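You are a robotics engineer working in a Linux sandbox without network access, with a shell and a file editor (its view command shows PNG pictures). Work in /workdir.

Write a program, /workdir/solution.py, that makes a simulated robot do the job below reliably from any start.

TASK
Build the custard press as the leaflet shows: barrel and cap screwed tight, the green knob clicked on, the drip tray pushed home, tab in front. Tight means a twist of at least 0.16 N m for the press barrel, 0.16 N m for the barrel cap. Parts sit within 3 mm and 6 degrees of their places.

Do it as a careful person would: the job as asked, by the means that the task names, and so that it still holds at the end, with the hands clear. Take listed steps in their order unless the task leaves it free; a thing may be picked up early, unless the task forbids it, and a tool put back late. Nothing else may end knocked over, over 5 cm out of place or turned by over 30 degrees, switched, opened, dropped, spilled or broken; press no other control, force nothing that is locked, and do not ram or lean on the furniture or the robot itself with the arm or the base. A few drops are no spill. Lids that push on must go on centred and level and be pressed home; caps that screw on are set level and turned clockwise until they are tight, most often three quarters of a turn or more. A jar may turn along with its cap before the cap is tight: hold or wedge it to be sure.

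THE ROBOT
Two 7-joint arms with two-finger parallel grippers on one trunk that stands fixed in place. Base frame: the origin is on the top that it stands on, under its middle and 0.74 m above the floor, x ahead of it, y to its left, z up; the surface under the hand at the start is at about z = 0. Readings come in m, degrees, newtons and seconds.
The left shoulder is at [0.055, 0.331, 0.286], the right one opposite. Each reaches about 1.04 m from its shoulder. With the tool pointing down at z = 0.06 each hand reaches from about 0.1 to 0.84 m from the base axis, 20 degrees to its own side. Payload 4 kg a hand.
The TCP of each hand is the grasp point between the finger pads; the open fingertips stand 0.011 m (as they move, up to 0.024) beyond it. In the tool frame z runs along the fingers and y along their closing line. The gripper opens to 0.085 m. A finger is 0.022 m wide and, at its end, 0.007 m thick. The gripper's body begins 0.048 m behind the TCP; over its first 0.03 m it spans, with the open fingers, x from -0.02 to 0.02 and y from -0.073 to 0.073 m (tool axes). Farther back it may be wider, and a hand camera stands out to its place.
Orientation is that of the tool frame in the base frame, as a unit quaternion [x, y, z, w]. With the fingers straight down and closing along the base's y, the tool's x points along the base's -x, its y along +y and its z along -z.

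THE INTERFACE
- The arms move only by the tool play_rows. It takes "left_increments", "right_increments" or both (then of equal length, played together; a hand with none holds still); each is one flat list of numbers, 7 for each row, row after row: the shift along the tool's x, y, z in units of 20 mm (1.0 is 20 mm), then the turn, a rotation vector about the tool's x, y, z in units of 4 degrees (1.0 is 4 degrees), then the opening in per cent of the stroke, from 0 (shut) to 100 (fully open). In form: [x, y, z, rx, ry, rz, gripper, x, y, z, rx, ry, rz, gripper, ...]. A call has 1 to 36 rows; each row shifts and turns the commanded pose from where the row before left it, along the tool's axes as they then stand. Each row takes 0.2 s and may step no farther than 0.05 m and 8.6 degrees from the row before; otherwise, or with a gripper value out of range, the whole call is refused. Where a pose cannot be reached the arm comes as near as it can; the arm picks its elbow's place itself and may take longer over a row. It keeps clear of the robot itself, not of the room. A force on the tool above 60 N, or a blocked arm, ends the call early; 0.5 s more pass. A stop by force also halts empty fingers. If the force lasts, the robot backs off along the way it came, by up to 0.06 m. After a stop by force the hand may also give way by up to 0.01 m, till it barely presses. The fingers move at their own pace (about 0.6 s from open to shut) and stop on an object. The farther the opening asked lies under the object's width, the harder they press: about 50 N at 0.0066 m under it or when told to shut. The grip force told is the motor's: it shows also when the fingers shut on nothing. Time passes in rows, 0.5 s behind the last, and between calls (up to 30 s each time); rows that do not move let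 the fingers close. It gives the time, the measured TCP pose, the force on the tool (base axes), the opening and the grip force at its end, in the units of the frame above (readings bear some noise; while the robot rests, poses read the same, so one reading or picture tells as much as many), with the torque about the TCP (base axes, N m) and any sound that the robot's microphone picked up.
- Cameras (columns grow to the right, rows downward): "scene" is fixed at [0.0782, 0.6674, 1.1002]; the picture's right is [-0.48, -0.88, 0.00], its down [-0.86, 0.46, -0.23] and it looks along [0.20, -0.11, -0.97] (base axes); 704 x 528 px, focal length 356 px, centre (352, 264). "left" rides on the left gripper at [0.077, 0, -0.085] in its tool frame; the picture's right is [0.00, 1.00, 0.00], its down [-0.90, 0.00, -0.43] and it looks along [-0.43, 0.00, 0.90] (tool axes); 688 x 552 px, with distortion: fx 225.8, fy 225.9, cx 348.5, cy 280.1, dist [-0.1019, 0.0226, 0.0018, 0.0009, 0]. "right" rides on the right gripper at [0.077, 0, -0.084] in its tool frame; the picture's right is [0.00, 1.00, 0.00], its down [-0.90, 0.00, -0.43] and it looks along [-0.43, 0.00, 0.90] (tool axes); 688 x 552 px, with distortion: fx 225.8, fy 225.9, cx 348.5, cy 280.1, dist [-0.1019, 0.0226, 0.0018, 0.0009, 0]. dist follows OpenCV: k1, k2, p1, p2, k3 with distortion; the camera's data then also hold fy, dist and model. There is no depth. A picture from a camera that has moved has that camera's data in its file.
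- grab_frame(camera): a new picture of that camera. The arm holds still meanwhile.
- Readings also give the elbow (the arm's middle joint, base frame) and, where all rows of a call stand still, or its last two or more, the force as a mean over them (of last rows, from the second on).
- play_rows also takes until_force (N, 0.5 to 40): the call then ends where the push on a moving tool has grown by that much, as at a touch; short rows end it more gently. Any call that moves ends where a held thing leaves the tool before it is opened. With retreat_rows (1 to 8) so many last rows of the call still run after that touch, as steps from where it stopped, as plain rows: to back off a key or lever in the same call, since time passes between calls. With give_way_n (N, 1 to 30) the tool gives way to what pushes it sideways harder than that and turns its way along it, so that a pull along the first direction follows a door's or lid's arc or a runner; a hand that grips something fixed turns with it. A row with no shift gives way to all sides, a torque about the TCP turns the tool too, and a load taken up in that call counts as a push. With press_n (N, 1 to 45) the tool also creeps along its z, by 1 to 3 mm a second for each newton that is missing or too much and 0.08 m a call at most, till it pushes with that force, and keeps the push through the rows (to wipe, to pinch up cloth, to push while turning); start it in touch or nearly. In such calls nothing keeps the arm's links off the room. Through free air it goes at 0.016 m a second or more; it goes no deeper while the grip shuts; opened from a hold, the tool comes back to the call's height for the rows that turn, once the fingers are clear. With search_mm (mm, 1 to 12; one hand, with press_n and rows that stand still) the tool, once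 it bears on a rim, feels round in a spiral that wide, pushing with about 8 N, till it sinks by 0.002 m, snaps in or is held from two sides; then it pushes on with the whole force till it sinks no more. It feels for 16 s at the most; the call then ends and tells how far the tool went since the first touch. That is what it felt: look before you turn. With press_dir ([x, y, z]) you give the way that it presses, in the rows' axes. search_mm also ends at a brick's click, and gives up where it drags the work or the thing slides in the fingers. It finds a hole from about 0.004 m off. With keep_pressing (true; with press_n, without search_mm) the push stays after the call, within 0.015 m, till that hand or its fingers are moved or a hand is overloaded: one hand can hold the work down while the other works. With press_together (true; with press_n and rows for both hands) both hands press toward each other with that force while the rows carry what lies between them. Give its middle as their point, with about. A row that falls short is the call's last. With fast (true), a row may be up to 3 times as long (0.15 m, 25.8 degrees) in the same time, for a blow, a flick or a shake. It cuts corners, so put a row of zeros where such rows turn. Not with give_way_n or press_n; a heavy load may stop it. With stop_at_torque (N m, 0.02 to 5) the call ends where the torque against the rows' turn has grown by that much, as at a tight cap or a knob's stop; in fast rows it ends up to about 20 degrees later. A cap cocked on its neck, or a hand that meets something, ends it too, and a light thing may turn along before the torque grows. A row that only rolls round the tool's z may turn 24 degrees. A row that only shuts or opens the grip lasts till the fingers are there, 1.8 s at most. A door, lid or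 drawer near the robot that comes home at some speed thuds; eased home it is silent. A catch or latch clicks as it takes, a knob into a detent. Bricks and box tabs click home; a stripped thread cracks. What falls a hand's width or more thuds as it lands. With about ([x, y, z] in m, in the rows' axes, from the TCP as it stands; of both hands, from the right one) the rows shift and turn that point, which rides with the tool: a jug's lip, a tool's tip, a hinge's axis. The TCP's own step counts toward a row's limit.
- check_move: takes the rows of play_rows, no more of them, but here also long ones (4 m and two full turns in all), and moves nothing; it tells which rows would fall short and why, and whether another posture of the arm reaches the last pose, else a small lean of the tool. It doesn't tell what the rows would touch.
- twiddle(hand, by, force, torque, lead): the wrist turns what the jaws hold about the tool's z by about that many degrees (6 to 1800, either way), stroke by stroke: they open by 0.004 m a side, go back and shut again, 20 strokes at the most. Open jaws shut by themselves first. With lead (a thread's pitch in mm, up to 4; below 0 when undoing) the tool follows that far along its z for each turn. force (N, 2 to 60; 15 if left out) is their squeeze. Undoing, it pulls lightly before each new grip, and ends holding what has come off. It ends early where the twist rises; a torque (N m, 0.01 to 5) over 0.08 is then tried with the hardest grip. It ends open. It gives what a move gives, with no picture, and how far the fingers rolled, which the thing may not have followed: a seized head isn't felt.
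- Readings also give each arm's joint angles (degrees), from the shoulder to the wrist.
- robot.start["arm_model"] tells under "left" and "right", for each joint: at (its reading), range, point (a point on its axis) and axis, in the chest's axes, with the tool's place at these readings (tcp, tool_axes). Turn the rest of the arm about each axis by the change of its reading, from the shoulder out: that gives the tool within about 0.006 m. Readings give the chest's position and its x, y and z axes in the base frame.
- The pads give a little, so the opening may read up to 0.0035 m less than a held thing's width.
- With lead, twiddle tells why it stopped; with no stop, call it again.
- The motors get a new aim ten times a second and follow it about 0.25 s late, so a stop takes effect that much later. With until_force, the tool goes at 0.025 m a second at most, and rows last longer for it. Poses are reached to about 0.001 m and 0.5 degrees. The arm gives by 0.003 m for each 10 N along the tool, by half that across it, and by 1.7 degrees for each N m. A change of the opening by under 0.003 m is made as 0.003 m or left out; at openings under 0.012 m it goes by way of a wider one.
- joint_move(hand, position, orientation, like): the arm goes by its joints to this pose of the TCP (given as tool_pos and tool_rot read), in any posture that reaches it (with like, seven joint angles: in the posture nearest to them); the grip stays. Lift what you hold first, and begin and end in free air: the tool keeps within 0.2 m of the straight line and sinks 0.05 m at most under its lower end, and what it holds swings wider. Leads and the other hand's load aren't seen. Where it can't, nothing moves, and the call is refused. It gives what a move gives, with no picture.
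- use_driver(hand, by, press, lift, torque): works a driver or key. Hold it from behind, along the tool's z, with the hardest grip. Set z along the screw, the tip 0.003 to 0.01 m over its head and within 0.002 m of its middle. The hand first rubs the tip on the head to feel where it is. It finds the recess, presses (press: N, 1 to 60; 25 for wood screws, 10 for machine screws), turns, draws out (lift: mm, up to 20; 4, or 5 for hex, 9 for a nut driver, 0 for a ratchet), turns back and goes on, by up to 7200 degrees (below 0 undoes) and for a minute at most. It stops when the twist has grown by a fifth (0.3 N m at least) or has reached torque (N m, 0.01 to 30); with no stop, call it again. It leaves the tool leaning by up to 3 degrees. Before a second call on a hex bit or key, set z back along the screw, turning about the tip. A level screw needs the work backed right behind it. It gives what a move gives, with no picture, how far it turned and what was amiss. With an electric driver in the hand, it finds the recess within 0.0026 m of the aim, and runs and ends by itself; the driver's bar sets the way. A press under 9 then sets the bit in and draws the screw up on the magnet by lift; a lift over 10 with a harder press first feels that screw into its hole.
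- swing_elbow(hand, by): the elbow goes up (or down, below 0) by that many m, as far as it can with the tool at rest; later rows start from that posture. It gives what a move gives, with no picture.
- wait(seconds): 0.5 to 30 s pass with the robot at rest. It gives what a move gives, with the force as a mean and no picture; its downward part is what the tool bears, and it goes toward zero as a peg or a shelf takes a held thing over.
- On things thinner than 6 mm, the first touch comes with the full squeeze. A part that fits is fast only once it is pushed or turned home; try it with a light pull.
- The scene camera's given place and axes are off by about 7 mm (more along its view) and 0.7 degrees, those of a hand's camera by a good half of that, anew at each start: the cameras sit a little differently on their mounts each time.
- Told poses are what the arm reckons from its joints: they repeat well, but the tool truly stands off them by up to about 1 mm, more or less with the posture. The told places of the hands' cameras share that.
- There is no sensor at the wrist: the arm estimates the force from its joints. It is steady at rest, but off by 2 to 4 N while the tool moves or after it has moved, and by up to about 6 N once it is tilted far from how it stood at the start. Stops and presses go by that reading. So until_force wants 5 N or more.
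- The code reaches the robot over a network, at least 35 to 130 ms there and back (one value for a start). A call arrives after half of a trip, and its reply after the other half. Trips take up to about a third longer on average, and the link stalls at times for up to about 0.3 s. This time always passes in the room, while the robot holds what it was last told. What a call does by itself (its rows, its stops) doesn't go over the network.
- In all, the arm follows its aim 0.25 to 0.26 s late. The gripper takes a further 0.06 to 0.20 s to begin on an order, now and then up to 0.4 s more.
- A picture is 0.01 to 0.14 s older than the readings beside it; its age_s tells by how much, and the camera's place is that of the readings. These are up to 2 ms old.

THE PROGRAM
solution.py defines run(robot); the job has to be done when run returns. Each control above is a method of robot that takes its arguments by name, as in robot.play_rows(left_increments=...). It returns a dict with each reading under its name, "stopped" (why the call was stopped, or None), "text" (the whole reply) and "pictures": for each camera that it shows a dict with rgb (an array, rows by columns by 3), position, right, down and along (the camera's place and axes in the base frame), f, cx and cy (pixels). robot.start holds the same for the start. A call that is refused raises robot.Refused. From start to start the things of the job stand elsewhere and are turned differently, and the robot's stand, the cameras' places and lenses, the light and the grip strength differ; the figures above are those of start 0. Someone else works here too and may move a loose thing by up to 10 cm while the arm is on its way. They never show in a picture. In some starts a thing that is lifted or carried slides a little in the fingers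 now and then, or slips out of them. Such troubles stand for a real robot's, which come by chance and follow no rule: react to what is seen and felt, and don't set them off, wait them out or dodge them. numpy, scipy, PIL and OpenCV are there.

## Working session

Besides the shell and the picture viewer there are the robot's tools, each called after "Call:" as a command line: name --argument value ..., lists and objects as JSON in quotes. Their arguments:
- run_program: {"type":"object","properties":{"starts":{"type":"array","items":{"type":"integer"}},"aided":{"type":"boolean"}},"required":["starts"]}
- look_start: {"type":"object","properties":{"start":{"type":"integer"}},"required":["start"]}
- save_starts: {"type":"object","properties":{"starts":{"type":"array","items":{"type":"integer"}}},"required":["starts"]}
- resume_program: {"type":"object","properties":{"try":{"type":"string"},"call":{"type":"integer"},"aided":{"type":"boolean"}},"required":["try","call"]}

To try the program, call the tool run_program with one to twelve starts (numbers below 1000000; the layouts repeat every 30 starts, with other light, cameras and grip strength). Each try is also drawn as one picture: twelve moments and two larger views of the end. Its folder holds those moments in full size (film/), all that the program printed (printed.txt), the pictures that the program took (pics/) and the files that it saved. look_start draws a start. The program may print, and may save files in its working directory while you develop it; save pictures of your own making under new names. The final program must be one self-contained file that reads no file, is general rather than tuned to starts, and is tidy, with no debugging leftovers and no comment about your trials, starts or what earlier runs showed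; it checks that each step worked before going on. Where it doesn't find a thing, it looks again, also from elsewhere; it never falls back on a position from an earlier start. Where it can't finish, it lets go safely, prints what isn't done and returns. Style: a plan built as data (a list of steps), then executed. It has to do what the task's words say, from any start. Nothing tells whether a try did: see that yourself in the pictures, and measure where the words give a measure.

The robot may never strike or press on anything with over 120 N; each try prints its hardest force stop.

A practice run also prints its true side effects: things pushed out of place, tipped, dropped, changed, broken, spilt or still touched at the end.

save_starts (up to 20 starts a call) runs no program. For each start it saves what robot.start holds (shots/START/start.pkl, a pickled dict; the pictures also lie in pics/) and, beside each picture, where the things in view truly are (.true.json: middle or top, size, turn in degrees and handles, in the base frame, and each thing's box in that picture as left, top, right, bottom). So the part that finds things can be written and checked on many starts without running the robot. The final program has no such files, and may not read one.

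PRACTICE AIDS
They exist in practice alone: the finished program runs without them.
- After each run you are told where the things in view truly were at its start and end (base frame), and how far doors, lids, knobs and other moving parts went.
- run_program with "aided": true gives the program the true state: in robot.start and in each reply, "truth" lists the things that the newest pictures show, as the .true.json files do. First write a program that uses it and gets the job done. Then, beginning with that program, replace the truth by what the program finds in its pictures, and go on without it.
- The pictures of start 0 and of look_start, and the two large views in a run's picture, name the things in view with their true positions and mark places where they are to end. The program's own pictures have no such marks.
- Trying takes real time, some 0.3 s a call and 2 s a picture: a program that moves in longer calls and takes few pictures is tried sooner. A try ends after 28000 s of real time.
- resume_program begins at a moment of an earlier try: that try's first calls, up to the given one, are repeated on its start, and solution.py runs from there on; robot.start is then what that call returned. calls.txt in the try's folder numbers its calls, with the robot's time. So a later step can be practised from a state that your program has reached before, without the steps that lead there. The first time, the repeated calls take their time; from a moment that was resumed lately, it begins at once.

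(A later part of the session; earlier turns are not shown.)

```bash
cd /workdir && cat src/40_vision.py
```

```text
# ----------------------------------------------------------------------------
# Seeing. Solids are pairs of a shape and its pose.
# ----------------------------------------------------------------------------

# Ranges of log(red / green), log(blue / green) and log(brightness), each less the table's.
COLOURS = {
    "table": ((-0.06, 0.045), (-0.08, 0.04), (-1.3, 0.5)),
    "cream": ((0.12, 0.24), (-0.2, 0.05), (-0.7, 1)),
    "paper": ((0.12, 0.2), (0.02, 0.1), (-0.3, 1)),
    "grey": ((0.04, 0.2), (0.03, 0.2), (-0.7, 1)),
    "black": ((-0.05, 0.3), (0.0, 0.3), (-4, -0.3)),
    "wood": ((0.25, 0.5), (-0.45, -0.12), (-1.3, 0.4)),
    "red": ((0.6, 4), (-0.36, 0.15), (-2, 1)),
    "orange": ((0.45, 1.6), (-3, -0.3), (-1.5, 1)),
    "green": ((-3, -0.2), (-3, -0.15), (-2, 1)),
    "blue": ((-3, -0.05), (0.3, 3), (-2, 1)),
}
SEEN = 1
BIT = {name: 2 << i for i, name in enumerate(COLOURS)}
BALL = unit([p for p in itertools.product((-1, 0, 1), repeat=3) if any(p)])

# How far a fit may shift (m) and turn (degrees) a thing, along and about three axes.
RESTING = (0.02, 0.02, 0, 0, 0, 10)
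ANYHOW = (0.004, 0.004, 0.004, 6, 6, 6)
LEVEL = (0.004, 0.004, 0.004, 0, 0, 6)
GRIPPED = (0, 0.001, 0, 0, 0, 0.5)
CREEPING = (0.0002, 0.0005, 0.0002, 0, 0.2, 0.1)
SLIDING = (0.003, 0.0005, 0.003, 0.2, 4, 0.2)
MOUNT_PLAY = (0.004, 0.004, 0.006, 0.5, 0.5, 0.5)

Sighting = namedtuple("Sighting", "quality pose mount")


def best(sightings):
    return max(sightings, key=lambda sighting: sighting.quality, default=Sighting(0, None, None))


def table_colour(rgb):
    """The median of the pale green pixels, or None if there are few."""
    pixels = rgb[::4, ::4].reshape(-1, 3) + 4.0
    red, blue = (np.log(pixels[:, i] / pixels[:, 1]) for i in (0, 2))
    green = (red + blue < -0.13) & (red > -0.35) & (red < -0.03) & (blue > -0.35) & (pixels[:, 1] > 70)
    return np.median(pixels[green], 0) if green.mean() > 0.04 else None


class View:
    """One picture of the hand camera: where things fall in it, its colours and its edges."""

    def __init__(self, picture, tool, width, table, mount):
        axes = Rotation.from_matrix(np.transpose([picture[key] for key in ("right", "down", "along")]))
        self.told, self.tool, self.width = frame(picture["position"], axes.as_matrix()), tool, width
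        self.focal, self.centre = np.array([picture["f"], picture["fy"]]), np.array([picture["cx"], picture["cy"]])
        self.rgb, self.distortion, self.table = picture["rgb"], picture["dist"], table
        self.gain = 150 / table[1]
        self.correct(mount)

    def correct(self, mount):
        """Take the camera to sit off its told place by this much."""
        self.pose = self.told @ mount
        self.labels = self.colours() * self.uncovered()

    @property
    def eye(self):
        return self.pose[:3, 3]

    def project(self, points):
        x, y, z = np.moveaxis(carry(inv(self.pose), points), -1, 0)
        x, y = (np.clip(c / np.maximum(z, 1e-4), -4, 4) for c in (x, y))
        k1, k2, p1, p2, k3 = self.distortion
        r2 = x * x + y * y
        scale = 1 + r2 * (k1 + r2 * (k2 + r2 * k3)) + 2 * (p1 * y + p2 * x)
        return np.stack([x * scale + p2 * r2, y * scale + p1 * r2], -1) * self.focal + self.centre

    def shows(self, points):
        """The colour bits at these points; 0 outside the picture and behind the hand."""
        return sample(self.labels, self.project(points))

    def colours(self):
        logs = np.log((cv2.GaussianBlur(np.float32(self.rgb), (0, 0), 0.7) + 4) / np.float32(self.table))
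        features = np.dstack([logs[..., 0] - logs[..., 1], logs[..., 2] - logs[..., 1], logs.mean(2)])
        labels, cross = np.full(features.shape[:2], SEEN, np.uint16), cv2.getStructuringElement(cv2.MORPH_CROSS, (3, 3))
        for name, ranges in COLOURS.items():
            grow = cv2.erode if name == "table" else cv2.dilate
            labels[grow(cv2.inRange(features, *np.transpose(ranges)), cross) > 0] |= BIT[name]
        return labels

    def uncovered(self):
        mask = np.zeros(self.rgb.shape[:2], np.uint8)
        mask[4:-4, 4:-4] = 1
        for x, y, z, radius in np.vstack(hand_spheres(self.width)):
            if x < 0.03 and z > -0.09:
                self.blank(mask, carry(self.tool, [x, y, z] + BALL * (radius * (1.3 if z < -0.03 else 1) + 1.5 * MM)))
        return mask

    def blank(self, layer, points):
        """Clear the layer within the outline of these points."""
        pixels = self.project(points[carry(inv(self.pose), points)[:, 2] > 0.005])
        if len(pixels):
            cv2.fillConvexPoly(layer, cv2.convexHull(np.round(pixels).astype(np.int32)), 0)

    @cached_property
    def grain(self):
        """For each pixel, how clearly an edge runs near it, and the doubled angle of its normal."""
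        red, green, blue = cv2.split(cv2.GaussianBlur(self.rgb * np.float32(self.gain), (0, 0), 0.8))
        tensor = 0
        for layer in ((red + green + blue) / 3, 1.5 * (red - green), 1.5 * (blue - green)):
            gx, gy = (cv2.Sobel(layer, cv2.CV_32F, *order, scale=1 / 8) for order in ((1, 0), (0, 1)))
            tensor = tensor + np.dstack([gx * gx - gy * gy, 2 * gx * gy, gx * gx + gy * gy])
        tensor = cv2.GaussianBlur(tensor, (0, 0), 0.8)
        return np.float16(tensor[..., :2] / (tensor[..., 2:] + 25))

    def agreement(self, pixels, normals):
        """For each set of pixels, how well edges with these normals run through them."""
        doubled = np.c_[normals[:, 0] ** 2 - normals[:, 1] ** 2, 2 * normals[:, 0] * normals[:, 1]]
        return np.tensordot(np.float64(sample(self.grain, pixels)), doubled, 2)

    def open_to(self, points, solids):
        """Which of the points are in the picture and not hidden."""
        keep = self.shows(points) > 0
        for shape, pose in solids:
            keep[keep] = ~shape.hides(carry(inv(pose), points[keep]), carry(inv(pose), self.eye))
        return keep

    def marks(self, shape, pose, solids=(), spacing=3.0):
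        """The shape's visible edge points, their pixels and the edges' normals in the picture."""
        eye = carry(inv(pose), self.eye)
        points, tangents = shape.marks(eye, max(spacing * norm(eye - shape.middle) / self.focal[0], shape.radius / 30))
        keep = self.open_to(carry(pose, points), [(shape, pose), *solids])
        points, ahead = carry(pose, points[keep]), carry(pose, points[keep] + 0.1 * MM * tangents[keep])
        pixels = self.project(points)
        return points, pixels, unit(self.project(ahead) - pixels)[:, ::-1] * [1, -1]

    def edges(self, pixels, normals, reach):
        """How far along each normal the likeliest edge lies (pixels), and how clear it is (0 to 1)."""
        steps = np.arange(-reach - 1, reach + 1.01, 0.25)
        places, along = pixels[:, None] + steps[:, None] * normals[:, None], normals[:, None, ::-1] * [1, -1]
        image = np.float32(self.rgb)
        left, middle, right = (cv2.remap(image, np.float32(places + k * along), None, cv2.INTER_CUBIC)
                               for k in (-1, 0, 1))
        profile = (left + middle + right) / 3
        slope = self.gain * norm(profile[:, 4:] - profile[:, :-4], axis=-1)
        before, here, after = slope[:, :-2], slope[:, 1:-1], slope[:, 2:]
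        merit = np.where((here > before) & (here >= after), here * np.exp(-(steps[3:-3] / reach) ** 2), 0)
        peak = np.arange(len(pixels)), merit.argmax(1)
        fine = 0.125 * (before - after)[peak] / np.minimum((before + after - 2 * here)[peak], -1e-6)
        across = self.gain * norm((left - right)[:, 3:-3][peak], axis=-1) / 2
        clear = np.clip((here[peak] - 1.5 * across - 3) / 10, 0, 1) * (merit[peak] > 0)
        return steps[3:-3][peak[1]] + np.clip(fine, -0.25, 0.25), clear


def sample(layer, pixels):
    cols, rows = (np.clip(pixels[..., i] + 0.5, 0, layer.shape[1 - i] - 1).astype(int) for i in (0, 1))
    return layer[rows, cols]


def levers(points, pulls, pivot):
    """How pixel offsets with these gradients grow with a shift and a turn in the pivot's axes."""
    return np.c_[pulls @ pivot[:3, :3], np.radians(np.cross(points - pivot[:3, 3], pulls) @ pivot[:3, :3])]


def crowded(pixels, normals):
    """Which edge points have another edge running close beside them."""
    apart = pixels[None] - pixels[:, None]
    across = np.abs((apart * normals[:, None]).sum(-1))
    return ((across > 0.7) & (norm(apart, axis=-1) < 3.2) & (np.abs(normals @ normals.T) > 0.93)).any(1)


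def fit(part, pose, views, solids=(), play=RESTING, axes=np.eye(3), reaches=(4, 3, 2, 1.5, 1.5), mount_play=0):
    """Move the part within its play till its edges lie on those of the pictures.

    With mount_play the camera's place on the hand is fitted too.
    """
    spread, state = np.r_[play, np.broadcast_to(mount_play, 6)], np.zeros(12)
    pivot, start = frame(carry(pose, part.shape.middle), axes), pose
    cameras, views = [view.pose for view in views], [copy.copy(view) for view in views]
    for reach in reaches:
        table = [np.zeros((0, 15))]
        for view in views:
            points, pixels, normals = view.marks(part.shape, pose, solids)
            if len(points):
                pulls = np.transpose([((view.project(points + 0.1 * MM * axis) - pixels) * normals).sum(1)
                                      for axis in (X, Y, Z)]) / (0.1 * MM)
                slopes = np.c_[levers(points, pulls, pivot), -levers(points, pulls, view.pose)] * spread
                table.append(np.c_[slopes, *view.edges(pixels, normals, reach), 1 - 0.8 * crowded(pixels, normals)])
        table, step = np.vstack(table), np.zeros(12)
        slopes, (offsets, clear, alone) = table[:, :12], table[:, 12:].T
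        for _ in range(6):
            weighted = slopes.T * clear * alone / (1 + ((offsets - slopes @ step) / (0.3 * reach)) ** 2) ** 2
            step = np.linalg.solve(weighted @ slopes + np.eye(12), weighted @ offsets - state)
        state = state + step
        pose = pivot @ nudge((state * spread)[:6]) @ inv(pivot) @ start
        for view, camera in zip(views, cameras):
            view.pose = camera @ nudge((state * spread)[6:])
    found = (clear * alone) @ np.exp(-(offsets - slopes @ step) ** 2) / (alone.sum() + 8)
    return Sighting(found * painted(part, pose, views, solids) ** 0.5, pose, inv(views[0].told) @ views[0].pose)


class Tracing:
    """The edges of a shape just as one picture shows them. It stands in for the shape in later fits."""

    def __init__(self, shape, pose, view, squash):
        points, pixels, normals = view.marks(shape, pose @ squash, spacing=2)
        offsets, clear = view.edges(pixels, normals, 2.5)
        across, along = (ways @ view.pose[:3, :2].T for ways in (normals, normals[:, ::-1] * [1, -1]))
        points = points + across * (offsets * carry(inv(view.pose), points)[:, 2] / view.focal[0])[:, None]
        self.points, self.tangents = carry(inv(pose), points[clear > 0.4]), along[clear > 0.4] @ pose[:3, :3]
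        self.middle, self.radius = shape.middle, shape.radius

    def marks(self, eye, spacing):
        return self.points, self.tangents

    def hides(self, points, eye):
        return np.zeros(len(points), bool)


def follow_in_hand(part, held, view):
    """A sighting of a held part, which was last at this pose in the tool's frame and may have slid since."""
    def sight(start, play, reaches):
        return fit(part, view.tool @ start, [view], play=play, axes=view.tool[:3, :3], reaches=reaches)

    stayed = sight(held, CREEPING, (2.5, 1.5, 1.5))
    if stayed.quality > 0.7:
        return stayed
    points, tangents = (carry(held, part.shape.points + k * part.shape.tangents)[::2] for k in (0, 0.1 * MM))
    shifts = MM * np.array([(x, 0, z) for x in np.arange(-14, 14.1, 0.7) for z in np.arange(-6, 18, 0.7)])
    starts = []
    for pitch in np.arange(-30, 31, 2.0):
        swivel = shift(z=0.012) @ turn(Y, pitch) @ shift(z=-0.012)
        here, ahead = (view.project(carry(view.tool @ swivel, p)) for p in (points, tangents))
        pixels = view.project(carry(view.tool, carry(swivel, points) + shifts[:, None]))
        scores = view.agreement(pixels, unit(ahead - here)[:, ::-1] * [1, -1])
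        starts.append((scores.max(), frame(shifts[scores.argmax()]) @ swivel @ held))
    slid = best(sight(start, SLIDING, (3, 2, 1.5, 1.5)) for _, start in sorted(starts, key=lambda s: -s[0])[:4])
    return slid if slid.quality > stayed.quality + 0.1 else stayed


def painted(part, pose, views, solids):
    """The share of the part, as far as it is in sight, that has its colour."""
    points = carry(pose, part.paint)
    labels = np.concatenate([view.shows(points[view.open_to(points, solids)]) for view in views])
    return (labels & BIT[part.colour] > 0).sum() / (len(labels) + 1)


def slide(part, poses, views, solids=()):
    """Of these poses and small level shifts of them, the one whose edges agree best with the pictures."""
    span = max(9, 80 * part.shape.radius)
    shifts = np.array(list(itertools.product(np.arange(-span, span + 1, 1.5) * MM, repeat=2)))
    best, best_pose = -np.inf, None
    for pose in poses:
        total = np.zeros(len(shifts))
        for view in views:
            points, pixels, normals = view.marks(part.shape, pose, solids, spacing=5)
            moves = np.array([view.project(points + MM * axis) - pixels for axis in (X, Y)]) / MM
            total += view.agreement(pixels + np.tensordot(shifts, moves, 1), normals)
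        if total.max() > best:
            best, best_pose = total.max(), shift(*shifts[total.argmax()]) @ pose
    return best_pose


def collides(part, pose, solids):
    points = carry(pose, part.paint)
    return any((shape.distance(carry(inv(place), points)) < -2 * MM).mean() > 0.15 for shape, place in solids)


def supported(part, pose, solids):
    """Whether the table or one of the solids is right under the part."""
    points = carry(pose, part.shape.skin)
    lowest = points[points[:, 2] < points[:, 2].min() + 2 * MM]
    return lowest[0, 2] < 0.005 or any(shape.distance(carry(inv(place), lowest)).min() < 0.004 for shape, place in solids)


def fringe(part, pose):
    """Points on the table a little outside the part's footprint."""
    if part is LEAFLET:
        return carry(pose, LEAFLET_FRONT)
    points = carry(pose, part.shape.skin)
    ways = np.array([toward(a) for a in range(5, 360, 20)])
    corners = (points[(points @ ways.T).argmax(0)] + 0.012 * ways) * [1, 1, 0]
    return np.vstack([corners, (corners + np.roll(corners, 1, 0)) / 2])


class Field:
    """A grid over a stretch of the table, with what some views show at its cells, level by level."""

    CELL, LEVEL, MARGIN = 0.004, 0.008, 60

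    def __init__(self, views, low, high):
        self.views = views
        xs, ys = (np.arange(a, b, self.CELL) for a, b in zip(low, high))
        self.ground = np.stack(np.meshgrid(xs, ys, [0.0], indexing="ij"), -1)[:, :, 0]
        self.labels, self.shares = {}, {}

    def at(self, level):
        if level not in self.labels:
            self.labels[level] = np.array([view.shows(self.ground + level * self.LEVEL * Z) for view in self.views])
        return self.labels[level]

    @cached_property
    def table(self):
        """The cells within the outline of the table."""
        green = np.uint8((self.at(0) & BIT["table"]).any(0))
        mask, cells = np.zeros_like(green), cv2.findNonZero(cv2.morphologyEx(green, cv2.MORPH_OPEN, np.ones((7, 7))))
        return (mask if cells is None else cv2.fillConvexPoly(mask, cv2.convexHull(cells), 1)) > 0

    def share(self, colour, level):
        """How well the views agree on this colour; for the table, one view that shows it is enough."""
        if (colour, level) not in self.shares:
            hits = (self.at(level) & BIT[colour] > 0).sum(0)
            share = hits > 0 if colour == "table" else (hits / ((self.at(level) > 0).sum(0) + 0.2)) ** 2
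            self.shares[colour, level] = np.pad(np.uint8(255 * share), self.MARGIN)
        return self.shares[colour, level]

    def match(self, colour, points):
        """For each cell, how well the points have this colour if their origin stands there."""
        total = np.zeros(self.ground.shape[:2], np.uint16)
        for i, j, level in np.round(points / [self.CELL, self.CELL, self.LEVEL]).astype(int):
            i, j = (min(max(k + self.MARGIN, 0), 2 * self.MARGIN) for k in (i, j))
            total += self.share(colour, level)[i:i + total.shape[0], j:j + total.shape[1]]
        return total / np.float32(255 * len(points))

    def guesses(self, part, rest, solids):
        """For each likely place of a part that rests like this, the poses that suit its colour there."""
        steps = 1 if part.round and abs(rest[2, 2]) > 0.99 else int(min(90, part.shape.radius * 800))
        poses = [turn(Z, yaw) @ rest for yaw in np.linspace(0, 360, steps, False)]
        scores = np.array([self.match(part.colour, carry(pose, part.paint))
                           * (0.1 + self.match("table", fringe(part, pose)) ** 2) for pose in poses], np.float16)
        peaks = np.float32(scores.max(0) * np.where(self.table | (part is LEAFLET), 1, 0.2))
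        size = int(0.6 * part.shape.radius / self.CELL) * 2 + 1
        tops = (peaks == cv2.dilate(peaks, np.ones((size, size)))) & (peaks > 0.015)
        for spot in self.ground[tops][np.argsort(-peaks[tops])][:30]:
            near = norm(self.ground - spot, axis=-1) < 0.3 * part.shape.radius
            cells, local = self.ground[near], scores[:, near]
            places = [frame(cells[row.argmax()]) @ pose for pose, row in zip(poses, local)
                      if row.max() >= 0.7 * local.max()]
            if supported(part, places[0], solids) and (places := [p for p in places if not collides(part, p, solids)]):
                yield places

    def best_views(self, part, pose, solids, count=3):
        """The views that show most of the part, and largest."""
        points = carry(pose, part.paint)
        merits = [view.open_to(points, solids).mean() ** 2 / norm(view.eye - points.mean(0)) for view in self.views]
        return [self.views[i] for i in np.argsort(merits)[::-1][:count] if merits[i] > 0.3 * max(merits)]

    def search(self, part, rest, solids, count=4, **options):
        """Sightings of a part that rests like this."""
        return [fit(part, slide(part, poses, views), views, solids, **options)
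                for poses in itertools.islice(self.guesses(part, rest, solids), count)
                if (views := self.best_views(part, poses[0], solids))]


class Clutter:
    """Whatever stands on the table beside the known solids, and all that lies beyond its edge."""

    TOPS = np.array([12, 24, 36, 50, 66, 85, 110, 140, 180, 230, 290]) * MM
    MARGIN = 0.008

    def __init__(self, field, solids):
        self.corner, layers = field.ground[0, 0, :2], []
        for view in field.views:
            known = np.ones(view.labels.shape, np.uint8)
            for shape, pose in solids:
                view.blank(known, carry(pose, shape.skin))
            layers.append(view.labels * (cv2.erode(known, np.ones((7, 7))) | (view.labels & BIT["table"] > 0)))
        standing, distances = field.table.copy(), []
        for bottom in np.r_[0.002, self.TOPS[:-1]]:
            points = field.ground[standing] + bottom * Z
            labels = np.array([sample(layer, view.project(points)) for view, layer in zip(field.views, layers)])
            standing[standing] = ~(labels & BIT["table"]).any(0) & ((labels > 0).sum(0) >= 2)
            standing = cv2.morphologyEx(np.uint8(standing), cv2.MORPH_OPEN, np.ones((3, 3))) > 0
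            taken = standing | ~field.table & (bottom < 0.03)
            distances.append(np.minimum(cv2.distanceTransform(np.uint8(~taken), cv2.DIST_L2, 5), 100) * field.CELL)
        self.distances = np.dstack(distances)

    def depth(self, centres, radii):
        """How deep each set of spheres comes into the clutter's margin."""
        i, j = (np.clip((centres[..., k] - self.corner[k]) / Field.CELL + 0.5, 0, self.distances.shape[k] - 1).astype(int)
                for k in (0, 1))
        gaps = np.hypot(self.distances[i, j], np.maximum(centres[..., 2:] - self.TOPS, 0)).min(-1)
        return np.maximum(radii + self.MARGIN - gaps, 0).max(-1)
```

```bash
cd /workdir && cat src/50_arm.py src/60_planner.py
```

```text
# ----------------------------------------------------------------------------
# The arms
# ----------------------------------------------------------------------------

STROKE = 0.085


def fingertip(width):
    """How far the fingertips stand beyond the TCP at this opening."""
    return np.sqrt(0.057 ** 2 - (width / 2 - 0.005) ** 2) - 0.0325


def hand_spheres(width):
    """Spheres (x, y, z, radius; tool axes) that cover the pads, and those that cover the rest."""
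    tip, half, knuckle = fingertip(width) / MM, width / 2 / MM, 50 + 130 * width
    pads = [(x, half + y, tip - 1.5, 1.5) for x in (-9.5, -3, 3, 9.5) for y in (1.5, 5.5)]
    pads += [(x, half + 7, tip - back, 7) for x in (-4.5, 4.5) for back in (10, 20, 30)]
    body = [(x, y, z, 13) for x in (-8, 8) for y, z in
            ((half + 14, tip - 46), ((half + 14 + knuckle) / 2, tip / 2 - 53), (knuckle, -60), (knuckle, -80))]
    body += [(0, 14, -68, 22), (-42, 4, -98, 21), (82, 8, -98, 21), (58, 28, -148, 28), (52, 0, -125, 28)]
    body += [(0, 0, -z, 42 if z < 200 else 48) for z in range(115, 330, 35)]
    return [np.vstack([group, np.multiply(group, [1, -1, 1, 1])]) * MM for group in (pads, body)]


class Arm:
    """One arm with its gripper: what it can reach, and how it is moved."""

    def __init__(self, link, name):
        self.link, self.name = link, name
        model = link.readings["arm_model"][name]
        joints = np.array(model["point"]) + link.readings["chest position"]
        self.shoulder = np.r_[joints[0, :2], joints[1, 2]]
        self.upper, self.fore = norm(joints[3] - joints[1]), norm(joints[5] - joints[3])
        self.hand = norm(np.array(model["tcp"]) - model["point"][5])
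        self.aim = self.pose
        self.opening = self.width

    def reading(self, what):
        return np.array(self.link.readings[f"{self.name}_{what}"], float)

    @property
    def pose(self):
        return frame(self.reading("tool_pos"), Rotation.from_quat(self.reading("tool_rot")).as_matrix())

    @property
    def width(self):
        return float(self.reading("gripper_width"))

    def bones(self, poses):
        """Elbow and wrist for tool poses, with the elbow straight above the arm's line."""
        wrist = poses[..., :3, 3] - self.hand * poses[..., :3, 2]
        span = np.clip(norm(wrist - self.shoulder, axis=-1, keepdims=True), 0.15, self.upper + self.fore)
        out = unit(wrist - self.shoulder)
        along = (self.upper ** 2 - self.fore ** 2 + span ** 2) / (2 * span)
        rise = np.sqrt(np.maximum(self.upper ** 2 - along ** 2, 0))
        return self.shoulder + along * out + rise * unit(Z - out * out[..., 2:]), wrist

    def strain(self, poses):
        """For tool poses: near 0 in an easy posture, above 1 beyond the joints' ranges."""
        elbow, wrist = self.bones(poses)
        span = norm(wrist - self.shoulder, axis=-1)
        forearm, tool = unit(wrist - elbow), poses[..., :3, 2]
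        side = unit(np.cross(wrist - self.shoulder, Z))
        hinge = unit(np.cross(tool, forearm) + 0.3 * side)
        bend, swivel, roll = (np.degrees(np.arccos(np.clip((a * b).sum(-1), -1, 1)))
                              for a, b in ((forearm, tool), (hinge, side), (hinge, poses[..., :3, 1])))
        out = wrist[..., :2] - self.shoulder[:2]
        bearing = np.abs(np.degrees(np.arctan2(out[..., 1], out[..., 0])))
        return np.max([(0.29 - span) / 0.036, (span - 0.66) / 0.058, (0.22 - norm(out, axis=-1)) / 0.06,
                       (bearing - 100) / 35, (bend - 95) / 17, (30 - bend) / 35, (swivel - 40) / 50,
                       (roll - 90) / 62, 0 * span], axis=0)

    def polar(self, pose):
        """A tool pose as the wrist's bearing, radius and height and the tool's yaw and leans."""
        wrist = self.bones(pose)[1] - self.shoulder
        yaw, roll, pitch = Rotation.from_matrix((pose @ turn(X, 180))[:3, :3]).as_euler("ZXY", True)
        bearing = heading(wrist)
        return np.array([bearing, norm(wrist[:2]), pose[2, 3], wrap(yaw - bearing), roll, pitch])

    def unpolar(self, values):
        bearing, radius, height, yaw, roll, pitch = values
        pose = turn(Z, yaw + bearing) @ turn(X, roll) @ turn(Y, pitch) @ turn(X, 180)
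        pose[:3, 3] = self.shoulder + radius * toward(bearing) + self.hand * pose[:3, 2]
        pose[2, 3] = height
        return pose

    def swing(self, start, goal, count=12):
        """Poses from start to goal that go round the arm's base and unwind the wrist."""
        first = self.polar(start)
        wound = self.reading("joint angles")[[4, 6]].sum() * (-1 if self.name == "left" else 1)
        first[3] = wound + wrap(first[3] - wound)
        return [self.unpolar(v) for v in np.linspace(first, self.polar(goal), count)]

    def rows(self, path, step, spin):
        """The rows that take the commanded pose along the path, easing in and out."""
        path = [self.aim, *path]
        lengths = [max(norm(b[:3, 3] - a[:3, 3]) / step, norm(rotation_between(a, b)) / spin, 1e-6)
                   for a, b in zip(path, path[1:])]
        marks = np.r_[0, np.cumsum(lengths)]
        count = np.arange(np.ceil(marks[-1]) + 2 * (marks[-1] > 1.5 and step > 0.005))
        pace = np.minimum(1, np.minimum(count + 1, count[::-1] + 1) / 3) if step > 0.005 else count * 0 + 1
        rows, last = [], self.aim
        for mark in np.cumsum(pace) / pace.sum() * marks[-1]:
            i = min(np.searchsorted(marks, mark), len(lengths))
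            pose = between(path[i - 1], path[i], (mark - marks[i - 1]) / lengths[i - 1])
            rows.append([*(inv(last) @ pose)[:3, 3] / 0.02, *rotation_between(last, pose) / 4, self.percent])
            last = pose
        return rows

    @property
    def percent(self):
        return float(np.clip(100 * self.opening / STROKE, 0, 100))

    def play(self, rows, **options):
        """Play rows; tells whether they ran to their end."""
        for first in range(0, len(rows), 36):
            flat = [float(v) for row in rows[first:first + 36] for v in row]
            if self.link.call("play_rows", **{f"{self.name}_increments": flat}, **options)["stopped"]:
                return False
        return True

    def follow(self, path, step=0.035, spin=7.5, **options):
        """Move through the poses; tells whether the tool got to the last one."""
        done = self.play(self.rows(path, step, spin), **options)
        pose, goal = self.pose, path[-1]
        there = norm(pose[:3, 3] - goal[:3, 3]) < 0.005 and norm(rotation_between(pose, goal)) < 2
        self.aim = goal if done and there else pose
        return done and there

    def set_opening(self, width):
        self.opening = width
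        self.play([[0] * 6 + [self.percent]])

    def press(self, force, rows, **options):
        """Push straight down with this force for so many rows."""
        down = [float(v) for v in -self.aim[2, :3]]
        self.play([[0] * 6 + [self.percent]] * rows, press_n=force, press_dir=down, **options)
        self.aim = self.pose

    def twiddle(self, **options):
        """Turn what the jaws hold; tells why it stopped."""
        stopped = self.link.call("twiddle", hand=self.name, **options)["stopped"]
        self.aim, self.opening = self.pose, self.width
        return stopped or ""


class Link:
    """The robot, with its newest readings and the sounds that it has heard."""

    def __init__(self, robot):
        self.robot, self.readings, self.heard = robot, dict(robot.start), ""

    def call(self, control, **arguments):
        reply = getattr(self.robot, control)(**arguments)
        self.readings.update(reply)
        self.heard += " ".join(re.findall(r"heard:(.*)", reply["text"]))
        return reply
# ----------------------------------------------------------------------------
# Choosing grips and ways. A load is a held part with its pose in the tool's frame.
# ----------------------------------------------------------------------------

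HOVER = 0.06
EYE = np.array([0.077, 0, -0.085])

Grip = namedtuple("Grip", "cost pose width opening")
Transfer = namedtuple("Transfer", "cost grip pick target")
Goal = namedtuple("Goal", "poses approach steepest")


def grips(part):
    """The ways to hold a part, the best first, each with the tool's pose in the part's frame."""
    found = []
    for rank, (x, y, z, yaw, width, reach) in enumerate(part.pinches):
        for pitch, share in itertools.product((0, *range(-155, 160, 10)), (1, 0.35)):
            pose = pointing_down(np.array([x, y, z]) * MM, yaw, pitch) @ shift(z=share * reach * MM - fingertip(width * MM))
            body = hand_spheres(width * MM)[1]
            if (part.shape.distance(carry(pose, body[:, :3])) - body[:, 3]).min() > 2 * MM:
                cost = abs(pitch) / 25 + (pitch != 0) + 4 * (share < 1) + (0, 1.5, 1, 1.5)[rank]
                found.append(Grip(cost, pose, width * MM, min(STROKE, (width + 16) * MM)))
    return sorted(found, key=lambda grip: grip.cost)


def spun(part, poses):
    """The poses that are as good as these: a round part may be turned about its axis."""
    return np.array([pose @ turn(Z, spin) for pose in poses for spin in range(0, 360 if part.round else 1, 10)])


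def on_table(poses):
    return Goal(poses, shift(z=HOVER), 180)


class Planner:
    """Rates tool poses by reach and by room, among the things whose poses are known."""

    def __init__(self, arm, poses):
        self.arm, self.poses = arm, poses
        self.clutter, self.failed = None, []

    def solids(self, *skip):
        return [(part.shape, pose) for part, pose in self.poses.items() if part not in skip]

    def room(self, centres, radii, skip=()):
        """The least gap of each set of spheres to the things, up to 0.04 m."""
        solids = self.solids(*skip) + [(POLE, shift(x=-0.05)), (POLE_FOOT, np.eye(4))]
        if LEAFLET in self.poses:
            solids.append((WALL, self.poses[LEAFLET]))
        radii, gaps = np.broadcast_to(radii, centres.shape[:-1]), np.full(centres.shape[:-1], 0.04)
        for shape, pose in solids:
            near = norm(centres - carry(pose, shape.middle), axis=-1) < shape.radius + radii + 0.04
            if near.any():
                gaps[near] = np.minimum(gaps[near], shape.distance(carry(inv(pose), centres[near])) - radii[near])
        return gaps.min(-1)

    def gaps(self, tools, opening, skip=(), load=None):
        """For tool poses: the gaps to the things and to the table, and how deep they go into clutter."""
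        spheres = np.vstack(hand_spheres(opening))
        if load:
            skin = carry(load[1], load[0].shape.skin)
            skin = skin[::len(skin) // 80 + 1]
            spheres = np.vstack([spheres, np.c_[skin, np.full(len(skin), 2 * MM)]])
        centres = np.einsum("nij,kj->nki", tools[:, :3, :3], spheres[:, :3]) + tools[:, None, :3, 3]
        elbow, wrist = self.arm.bones(tools)
        centres = np.concatenate([centres, np.linspace(wrist, elbow, 6, axis=1)[:, 1:4]], 1)
        radii = np.r_[spheres[:, 3], [0.055] * 3]
        depth = self.clutter.depth(centres, radii) if self.clutter else np.zeros(len(tools))
        return self.room(centres, radii, skip), (centres[..., 2] - radii).min(1), depth

    def rate(self, tools, opening, part=None, approach=shift(z=HOVER)):
        """The cost of working at each tool pose, with the way back along the tool and along the approach."""
        stages = [tools @ shift(z=-back) for back in (0, 0.015, 0.035, HOVER)]
        stages += [frame(share * approach[:3, 3]) @ tools for share in (0.3, 0.65, 1)]
        strain = np.max([self.arm.strain(stages[i]) for i in (0, 3, 6)], axis=0)
        cost = np.full(len(tools), np.inf)
        good = (strain < 1) & (tools[:, 2, 2] < 0.1)
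        if good.any():
            gap, height, depth = (values.reshape(len(stages), -1) for values in
                                  self.gaps(np.vstack([stage[good] for stage in stages]), opening, (part,)))
            gap, lean = gap.min(0), 1 + tools[good, 2, 2]
            cost[good] = np.where((gap > 0.5 * MM) & (height.min(0) > 0.5 * MM), 0, np.inf)
            cost[good] += 2 * strain[good] ** 2 + 3 * np.maximum(1 - gap / 0.015, 0) ** 2 + 250 * depth.max(0) + lean
        for pose in self.failed:
            cost += 3 * np.exp(-(norm(tools[:, :3, 3] - pose[:3, 3], axis=1) / 0.02) ** 2
                               - 3 * (1 - np.abs(tools[:, :3, 1] @ pose[:3, 1])))
        return cost

    def placing(self, part, hold, width, goal):
        """For a part held like this: the cost of the best of the goal's poses, and that pose."""
        targets = spun(part, goal.poses)
        costs = self.rate(targets @ hold, width + 0.008, part, goal.approach)
        return costs.min(), targets[costs.argmin()]

    def transfer(self, part, start, goal):
        """The best way to bring the part from this pose to the goal in one grip, or None."""
        best = Transfer(np.inf, None, None, None)
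        for grip in grips(part):
            if grip.cost < best.cost and angle(grip.pose[:3, 2], -Z) < goal.steepest + 1:
                picks = spun(part, [start]) @ grip.pose
                costs = grip.cost + self.rate(picks, grip.opening, part)
                if costs.min() < best.cost:
                    cost, target = self.placing(part, grip.pose, grip.width, goal)
                    if cost + costs.min() < best.cost:
                        best = Transfer(cost + costs.min(), grip, picks[costs.argmin()], target)
        return best if best.grip else None

    def free_spots(self, part, near, count=6):
        """Places on the table with room to set the part down, apart from each other, the best first."""
        spots = np.array([self.arm.shoulder * [1, 1, 0] + radius * toward(bearing)
                          for radius in np.arange(0.25, 0.6, 0.03) for bearing in range(-70, 100, 5)])
        centres, radius = spots[:, None] + 0.01 * Z, 0.06
        room = self.room(centres, radius, (part,)) - self.clutter.depth(centres, radius + 0.03)
        costs = -room + 0.06 * norm(spots - near, axis=1) + 0.15 * np.abs(norm(spots - self.arm.shoulder, axis=1) - 0.48)
        costs[room < min(part.shape.radius, 0.055) + 0.012 - radius] = np.inf
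        while count and np.isfinite(costs.min()):
            spot, count = spots[costs.argmin()], count - 1
            costs[norm(spots - spot, axis=1) < 0.07] = np.inf
            yield spot

    def stopover(self, part, goal):
        """A transfer to a free spot, from where the part gets to the goal or can at least be stood upright."""
        start = self.poses[part]
        for tilt in part.tilts[:2]:
            options = []
            for spot in self.free_spots(part, start[:3, 3]):
                onward = on_table([frame(spot)]) if tilt else goal
                yaws = range(0, 360, 30) if tilt or not part.round else [0]
                for pose in (frame(spot) @ turn(Z, yaw) @ part.resting(tilt) for yaw in yaws):
                    if (second := self.transfer(part, pose, onward)) and (
                            first := self.transfer(part, start, on_table([pose]))):
                        options.append(first._replace(cost=first.cost + second.cost))
                if len(options) > 2:
                    break
            if options:
                return min(options, key=lambda option: option.cost)
        return None

    def route(self, start, goal, opening, load=None, lowest=0.0):
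        """A way from start to goal: up, round the arm's base as low as there is room, and down."""
        best, way = np.inf, None
        from_ends = np.minimum(np.arange(25), np.arange(25)[::-1])
        for level in np.arange(min(max(lowest, min(start[2, 3], goal[2, 3])), 0.43), 0.44, 0.02):
            swing = np.array(self.arm.swing(*(shift(z=max(0, level - pose[2, 3])) @ pose for pose in (start, goal)), 25))
            gap, height, depth = self.gaps(swing, opening, load[:1] if load else (), load)
            wanted = np.minimum(0.02, min(gap[0], gap[-1]) + 0.004 * from_ends)
            lack = max((wanted - MM - gap).max(), (0.01 - height).max(), depth[2:-2].max(),
                       (self.arm.strain(swing).max() - 1.05) / 50)
            if lack < best:
                best, way = lack, [*swing[::2], goal]
            if lack <= 0:
                break
        return way

    def viewpoints(self, point, distance, opening, load=None, skip=()):
        """Tool poses from which the camera has the point in clear sight at about that distance, and their costs."""
        tools = np.array([pointing_down(point, yaw, pitch) @ frame(-EYE - (distance + more) * unit(slant))
                          for slant in ((-0.25, 0, 1), (-0.15, 0.4, 1), (-0.15, -0.4, 1)) for more in (0, 0.08)
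                          for pitch in (0, -20, 20) for yaw in range(0, 360, 20)])
        strain = np.maximum(self.arm.strain(tools), self.arm.strain(shift(z=0.03) @ tools))
        tools, strain = tools[strain < 0.9], strain[strain < 0.9]
        gap, height, depth = self.gaps(tools, opening, load[:1] if load else (), load)
        eyes = tools[:, :3, :3] @ EYE + tools[:, :3, 3]
        hidden = sum(shape.hides(carry(inv(pose), eyes), carry(inv(pose), point))
                     for shape, pose in self.solids(*skip) + [(ARM_BASE, frame(self.arm.shoulder * [1, 1, 0]))])
        costs = (strain ** 2 + 3 * (1 + tools[:, 2, 2]) + 8 * norm(eyes - point, axis=1) + 3 * hidden
                 + 30 * np.maximum(0.135 - height, 0))
        good = (gap > 0.02) & (height > 0.03) & (depth <= 0)
        return tools[good], costs[good], eyes[good]
```

```bash
cd /workdir && sed -n 1,290p src/70_worker.py
```

```text
# ----------------------------------------------------------------------------
# The worker: the left arm with its camera, and what it knows of the table
# ----------------------------------------------------------------------------

# Arm poses (see Arm.polar) from which the camera takes in all that the arm can reach.
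SURVEY = ([(bearing, 0.22, 0.31, 0, 0, -12) for bearing in (90, 58, 26, -6, -38, -70)]
          + [(bearing, 0.3, 0.31, -90, 0, 0) for bearing in (-35, 5, 45, 85)])
TABLE_AREA = (-0.1, -0.4), (0.82, 1.08)
RIGHT_ARM_PARKING = (0, 0.23, 0.38, 90, 0, 0)

SURE, FAIR = 0.5, 0.33
RING_GRIP = 0.0408
RING_SQUASH = np.diag([1, 0.86, 1, 1])


class Trouble(Exception):
    """Something did not go as it should; the step is worth another attempt."""


def apart(part, a, b):
    """How far two poses of a part are from each other: the distance, and the angle that matters."""
    turned = angle(a[:3, 2], b[:3, 2]) if part.round else norm(rotation_between(a, b))
    return norm(carry(a, part.shape.middle) - carry(b, part.shape.middle)), turned


class Worker:
    """Moves, looks and keeps track of the things."""

    def __init__(self, robot):
        self.link = Link(robot)
        self.arm = Arm(self.link, "left")
        self.poses, self.seated, self.lost = {}, {}, {}
        self.planner = Planner(self.arm, self.poses)
        self.mount, self.table = np.eye(4), np.array([139.0, 161.0, 142.0])
        self.load = self.traced = self.origin = None

    # Moving

    def move(self, path, **options):
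        there = self.arm.follow(path, **options)
        if not there and not self.link.readings["stopped"] and norm((self.arm.aim - path[-1])[:3, 3]) < 0.015:
            there = self.arm.follow(path[-1:], step=0.005)
        if not there:
            raise Trouble(self.link.readings["stopped"] or "the arm fell short")

    def go(self, goal):
        """Travel to a tool pose; an empty hand passes above all that may stand in its way."""
        far = norm(goal[:3, 3] - self.arm.aim[:3, 3]) > 0.05
        opening = max(self.arm.opening, self.arm.width)
        self.move(self.planner.route(self.arm.aim, goal, opening, self.load, 0.17 if far and not self.load else 0))

    def feel(self, goal, step=0.002, force=6):
        """Move till the tool is at the goal or touches something; tells whether it got there."""
        there = self.arm.follow([goal], step=step, until_force=force)
        self.mind_load()
        return there

    def mind_load(self):
        if "left the tool" in (self.link.readings["stopped"] or ""):
            raise Trouble("the part slipped out of the fingers")

    def settle(self, goal):
        """Take out what error a move has left."""
        for _ in range(3):
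            error = inv(self.arm.pose) @ goal
            if norm(error[:3, 3]) > 0.25 * MM or norm(rotation_between(np.eye(4), error)) > 0.15:
                self.move([self.arm.aim @ error], step=0.005)

    def park_other_arm(self):
        other = Arm(self.link, "right")
        other.opening = 0.0
        raised = shift(z=0.35 - other.aim[2, 3]) @ other.aim
        if not other.follow(other.swing(raised, other.unpolar(RIGHT_ARM_PARKING))):
            raise Trouble("the right arm did not get out of the way")

    # Looking

    def look(self):
        picture = self.link.call("grab_frame", camera="left")["pictures"]["left"]
        if (colour := table_colour(picture["rgb"])) is not None:
            self.table = colour
        return View(picture, self.arm.pose, self.arm.width, self.table, self.mount)

    def survey(self):
        views = []
        for values in SURVEY:
            self.go(self.arm.unpolar(values))
            views.append(self.look())
        return views

    def observe(self, point, part, count=2, distance=0.22):
        """Pictures of the part that is thought to be at this point, from different sides."""
        if not self.load:
            self.arm.opening = STROKE
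        tools, costs, eyes = self.planner.viewpoints(point, distance, max(self.arm.opening, self.arm.width), self.load, [part])
        if not len(tools):
            raise Trouble(f"there is no place to see the {part.name} from")
        views = []
        for _ in range(count):
            chosen = np.argmin(costs + 0.4 * norm(tools[:, :3, 0] - self.arm.aim[:3, 0], axis=1)
                               + norm(tools[:, :3, 3] - self.arm.aim[:3, 3], axis=1))
            self.go(tools[chosen])
            views.append(self.look())
            costs = costs + 3 * np.exp(-(norm(eyes - eyes[chosen], axis=1) / 0.11) ** 2)
            costs = costs + 0.3 * (count > 2) * (1 + tools[:, :3, 0] @ tools[chosen, :3, 0]) ** 2
        return views

    def solids(self, *skip):
        """All that may hide or bear a part."""
        solids = self.planner.solids(*skip) + [(ARM_BASE, frame(self.arm.shoulder * [1, side, 0])) for side in (1, -1)]
        if self.load and self.load[0] not in skip:
            solids.append((self.load[0].shape, self.arm.pose @ self.load[1]))
        return solids + [(POLE_FOOT, np.eye(4))]

    def note(self, part, pose):
        self.poses[part] = pose
        if part is STAND:
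            self.poses.update({other: pose @ seat for other, seat in self.seated.items()})

    def riders(self, part):
        """The part, with what moves along with it."""
        return [part, *self.seated] if part is STAND else [part, RING] if part is HOLDER else [part]

    def in_sight(self, part, view):
        """The share of the part that the view should show."""
        return view.open_to(carry(self.poses[part], part.paint), self.solids(*self.riders(part))).mean()

    def confirm(self, part, views, deadband=0.0):
        """Whether the part is where it was, within a centimetre; its pose is brought up to date."""
        pose, solids = self.poses[part], self.solids(part)
        sighting = fit(part, pose, views, solids)
        if sighting.quality < SURE:
            sighting = best([sighting, fit(part, slide(part, [pose], views, solids), views, solids)])
        if sighting.quality >= FAIR and apart(part, pose, sighting.pose)[0] >= deadband:
            self.note(part, sighting.pose)
        return sighting.quality >= FAIR

    def sightings(self, part, field):
        """Sightings of a part on the table or, failing that, on top of something; the best first."""
        solids, found = self.solids(*self.riders(part)), []
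        for heights in ([0.043, 0] if part is RING else [0], [0.013, 0.035, 0.066] if part.pinches else []):
            if best(found).quality < SURE:
                for height, tilt in itertools.product(heights, part.tilts):
                    found += [sighting._replace(quality=sighting.quality * (0.95 if tilt or height else 1))
                              for sighting in field.search(part, shift(z=height) @ part.resting(tilt), solids)]
        return sorted(found, key=lambda sighting: -sighting.quality)

    def unless_askew(self, part, sighting, poses, views):
        """The sighting, unless the part fits clearly better when it may tilt from one of these poses."""
        askew = best(fit(part, pose, views, self.solids(part), ANYHOW, reaches=(6, 4, 3, 2, 1.5, 1.5)) for pose in poses)
        return askew if askew.quality > sighting.quality + 0.1 else sighting

    def locate(self, part, views, point, hints=()):
        """Search the pictures for the part, round the point and at the hinted poses; tells whether it is there."""
        sighting = best(self.sightings(part, Field(views, point[:2] - 0.18, point[:2] + 0.18)))
        if part.pinches:
            sighting = best([sighting] + [fit(part, pose, views, self.solids(part), LEVEL) for pose in hints])
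            sighting = self.unless_askew(part, sighting, [*hints, sighting.pose] if sighting.quality else hints, views)
        if sighting.quality >= FAIR:
            self.note(part, sighting.pose)
        return sighting.quality >= FAIR

    def review(self, views, point, *skip):
        """Follow the things round the point that have been moved since they were last seen."""
        for part in list(self.poses):
            points = carry(self.poses[part], part.paint)
            if part in (*skip, *self.seated, LEAFLET) or norm((points - point)[:, :2], axis=1).min() > 0.15:
                continue
            clear = [view for view in views if self.in_sight(part, view) > 0.8]
            if clear and not self.confirm(part, clear, deadband=0.004):
                self.locate(part, views, points.mean(0))

    def leads(self, part, first):
        """Points where the part may be: those at hand, then those that a new survey suggests."""
        yield from first
        if not self.load:
            for sighting in self.sightings(part, Field(self.survey(), *TABLE_AREA))[:5]:
                yield carry(sighting.pose, part.shape.middle)

    def find(self, part, points=None, hints=()):
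        """Look at the part from close by, wherever it now is."""
        if points is None:
            points = [carry(self.poses[part], part.shape.middle) if part in self.poses else self.lost[part]]
        for point in self.leads(part, points):
            views = self.observe(point, part, distance=0.3 if part is STAND else 0.22)
            self.review(views, point, part)
            if self.locate(part, views, point, hints):
                return
        raise Trouble(f"the {part.name} is nowhere in sight")

    def take_stock(self):
        """Survey the table, fit the camera's mount on the stand, and find everything."""
        self.poses.clear()
        self.planner.clutter = None
        views = self.survey()
        field = Field(views, *TABLE_AREA)
        stand = best(fit(STAND, sighting.pose, views, reaches=(6, 4, 3, 2, 1.5), mount_play=MOUNT_PLAY)
                     for sighting in field.search(STAND, np.eye(4), self.solids(), count=3))
        if stand.quality < FAIR:
            raise Trouble("the stand is nowhere in sight")
        field = self.calibrate(stand, views)
        for part in (LEAFLET, HOLDER):
            seen = [sighting.pose for sighting in self.sightings(part, field) if sighting.quality >= FAIR]
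            if seen:
                self.note(part, min(seen, key=lambda pose: norm(pose[:3, 3] - stand.pose[:3, 3])))
        self.planner.clutter = Clutter(field, self.solids())
        close = self.observe(carry(stand.pose, STAND.shape.middle), STAND, count=4)
        if not self.locate(STAND, close, stand.pose[:3, 3]):
            raise Trouble("the stand is not where it was")
        moved = apart(STAND, stand.pose, self.poses[STAND])[0] > 0.004
        field = self.calibrate(fit(STAND, self.poses[STAND], close + views * (not moved), mount_play=MOUNT_PLAY), views)
        for part in (RING, BLUE_NOZZLE, KNOB, CAP, COLLAR, TRAY, BARREL, PISTON, STEEL_NOZZLE):
            sightings = self.sightings(part, field)
            if best(sightings).quality >= SURE:
                self.note(part, sightings[0].pose)
            else:
                self.find(part, [carry(sighting.pose, part.shape.middle) for sighting in sightings[:5]])
        self.planner.clutter = Clutter(field, self.solids())

    def calibrate(self, stand, views):
        """Adopt a sighting of the stand with its camera mount; gives the survey as it then looks."""
        self.mount = stand.mount
        self.note(STAND, stand.pose)
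        for view in views:
            view.correct(self.mount)
        return Field(views, *TABLE_AREA)


class Assembler(Worker):
    """Picks parts up and fits them."""

    # Holding

    def grasp(self, part, transfer):
        """Come down round the part, looking on the way, and close the fingers on it."""
        hold = inv(self.poses[part]) @ transfer.pick
        self.arm.opening = transfer.grip.opening
        self.go(transfer.pick @ shift(z=-HOVER))
        view = self.look()
        if not self.confirm(part, [view]):
            raise Trouble(f"the {part.name} is no longer where it was")
        self.review([view], transfer.pick[:3, 3], part)
        pick = self.poses[part] @ hold
        if not np.isfinite(self.planner.rate(pick[None], self.arm.opening, part)[0]):
            self.planner.failed.append(pick)
            raise Trouble(f"there is no room to take the {part.name} this way")
        self.move([pick @ shift(z=-HOVER)], step=0.005)
        if not self.feel(pick, step=0.005, force=9):
            self.planner.failed.append(pick)
            raise Trouble(f"the hand met something on its way to the {part.name}")
        if not self.confirm(part, [self.look()]):
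            raise Trouble(f"the {part.name} is not between the fingers")
        self.settle(self.poses[part] @ hold)
        held = inv(self.arm.pose) @ self.poses[part]
        self.arm.set_opening(RING_GRIP if part is RING else 0.0)
        if abs(self.arm.width - transfer.grip.width) > 0.005:
            self.planner.failed.append(pick)
            raise Trouble(f"the fingers did not close on the {part.name}")
        view, squash = self.look(), inv(held) @ RING_SQUASH @ held if part is RING else np.eye(4)
        squash[:3, 3] = 0
        pose = fit(part, view.tool @ held @ squash, [view], play=GRIPPED, axes=view.tool[:3, :3]).pose @ inv(squash)
        self.traced = copy.copy(part)
        self.traced.shape = Tracing(part.shape, pose, view, squash)
        self.load, self.origin = (part, inv(view.tool) @ pose), self.poses.pop(part)

    def pick(self, part, transfer):
        self.grasp(part, transfer)
        self.move([shift(z=0.03) @ self.arm.aim], step=0.005)
        self.inspect(self.look())

    def inspect(self, view):
        """See how the load now sits in the fingers."""
        part, held = self.load
        sighting = follow_in_hand(self.traced, held, view)
        if sighting.quality < 0.25:
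            raise Trouble(f"the {part.name} is not as it was in the fingers")
        self.load = part, inv(view.tool) @ sighting.pose

    def holding(self):
        """Whether the load is still between the fingers."""
        part, held = self.load
        if part is RING:
            return painted(RING, self.arm.pose @ held, [self.look()], []) > 0.4
        return self.arm.width > 0.002

    def tool_for(self, pose):
        """The tool pose that puts the load at this pose."""
        return pose @ inv(self.load[1])

    def release(self):
```

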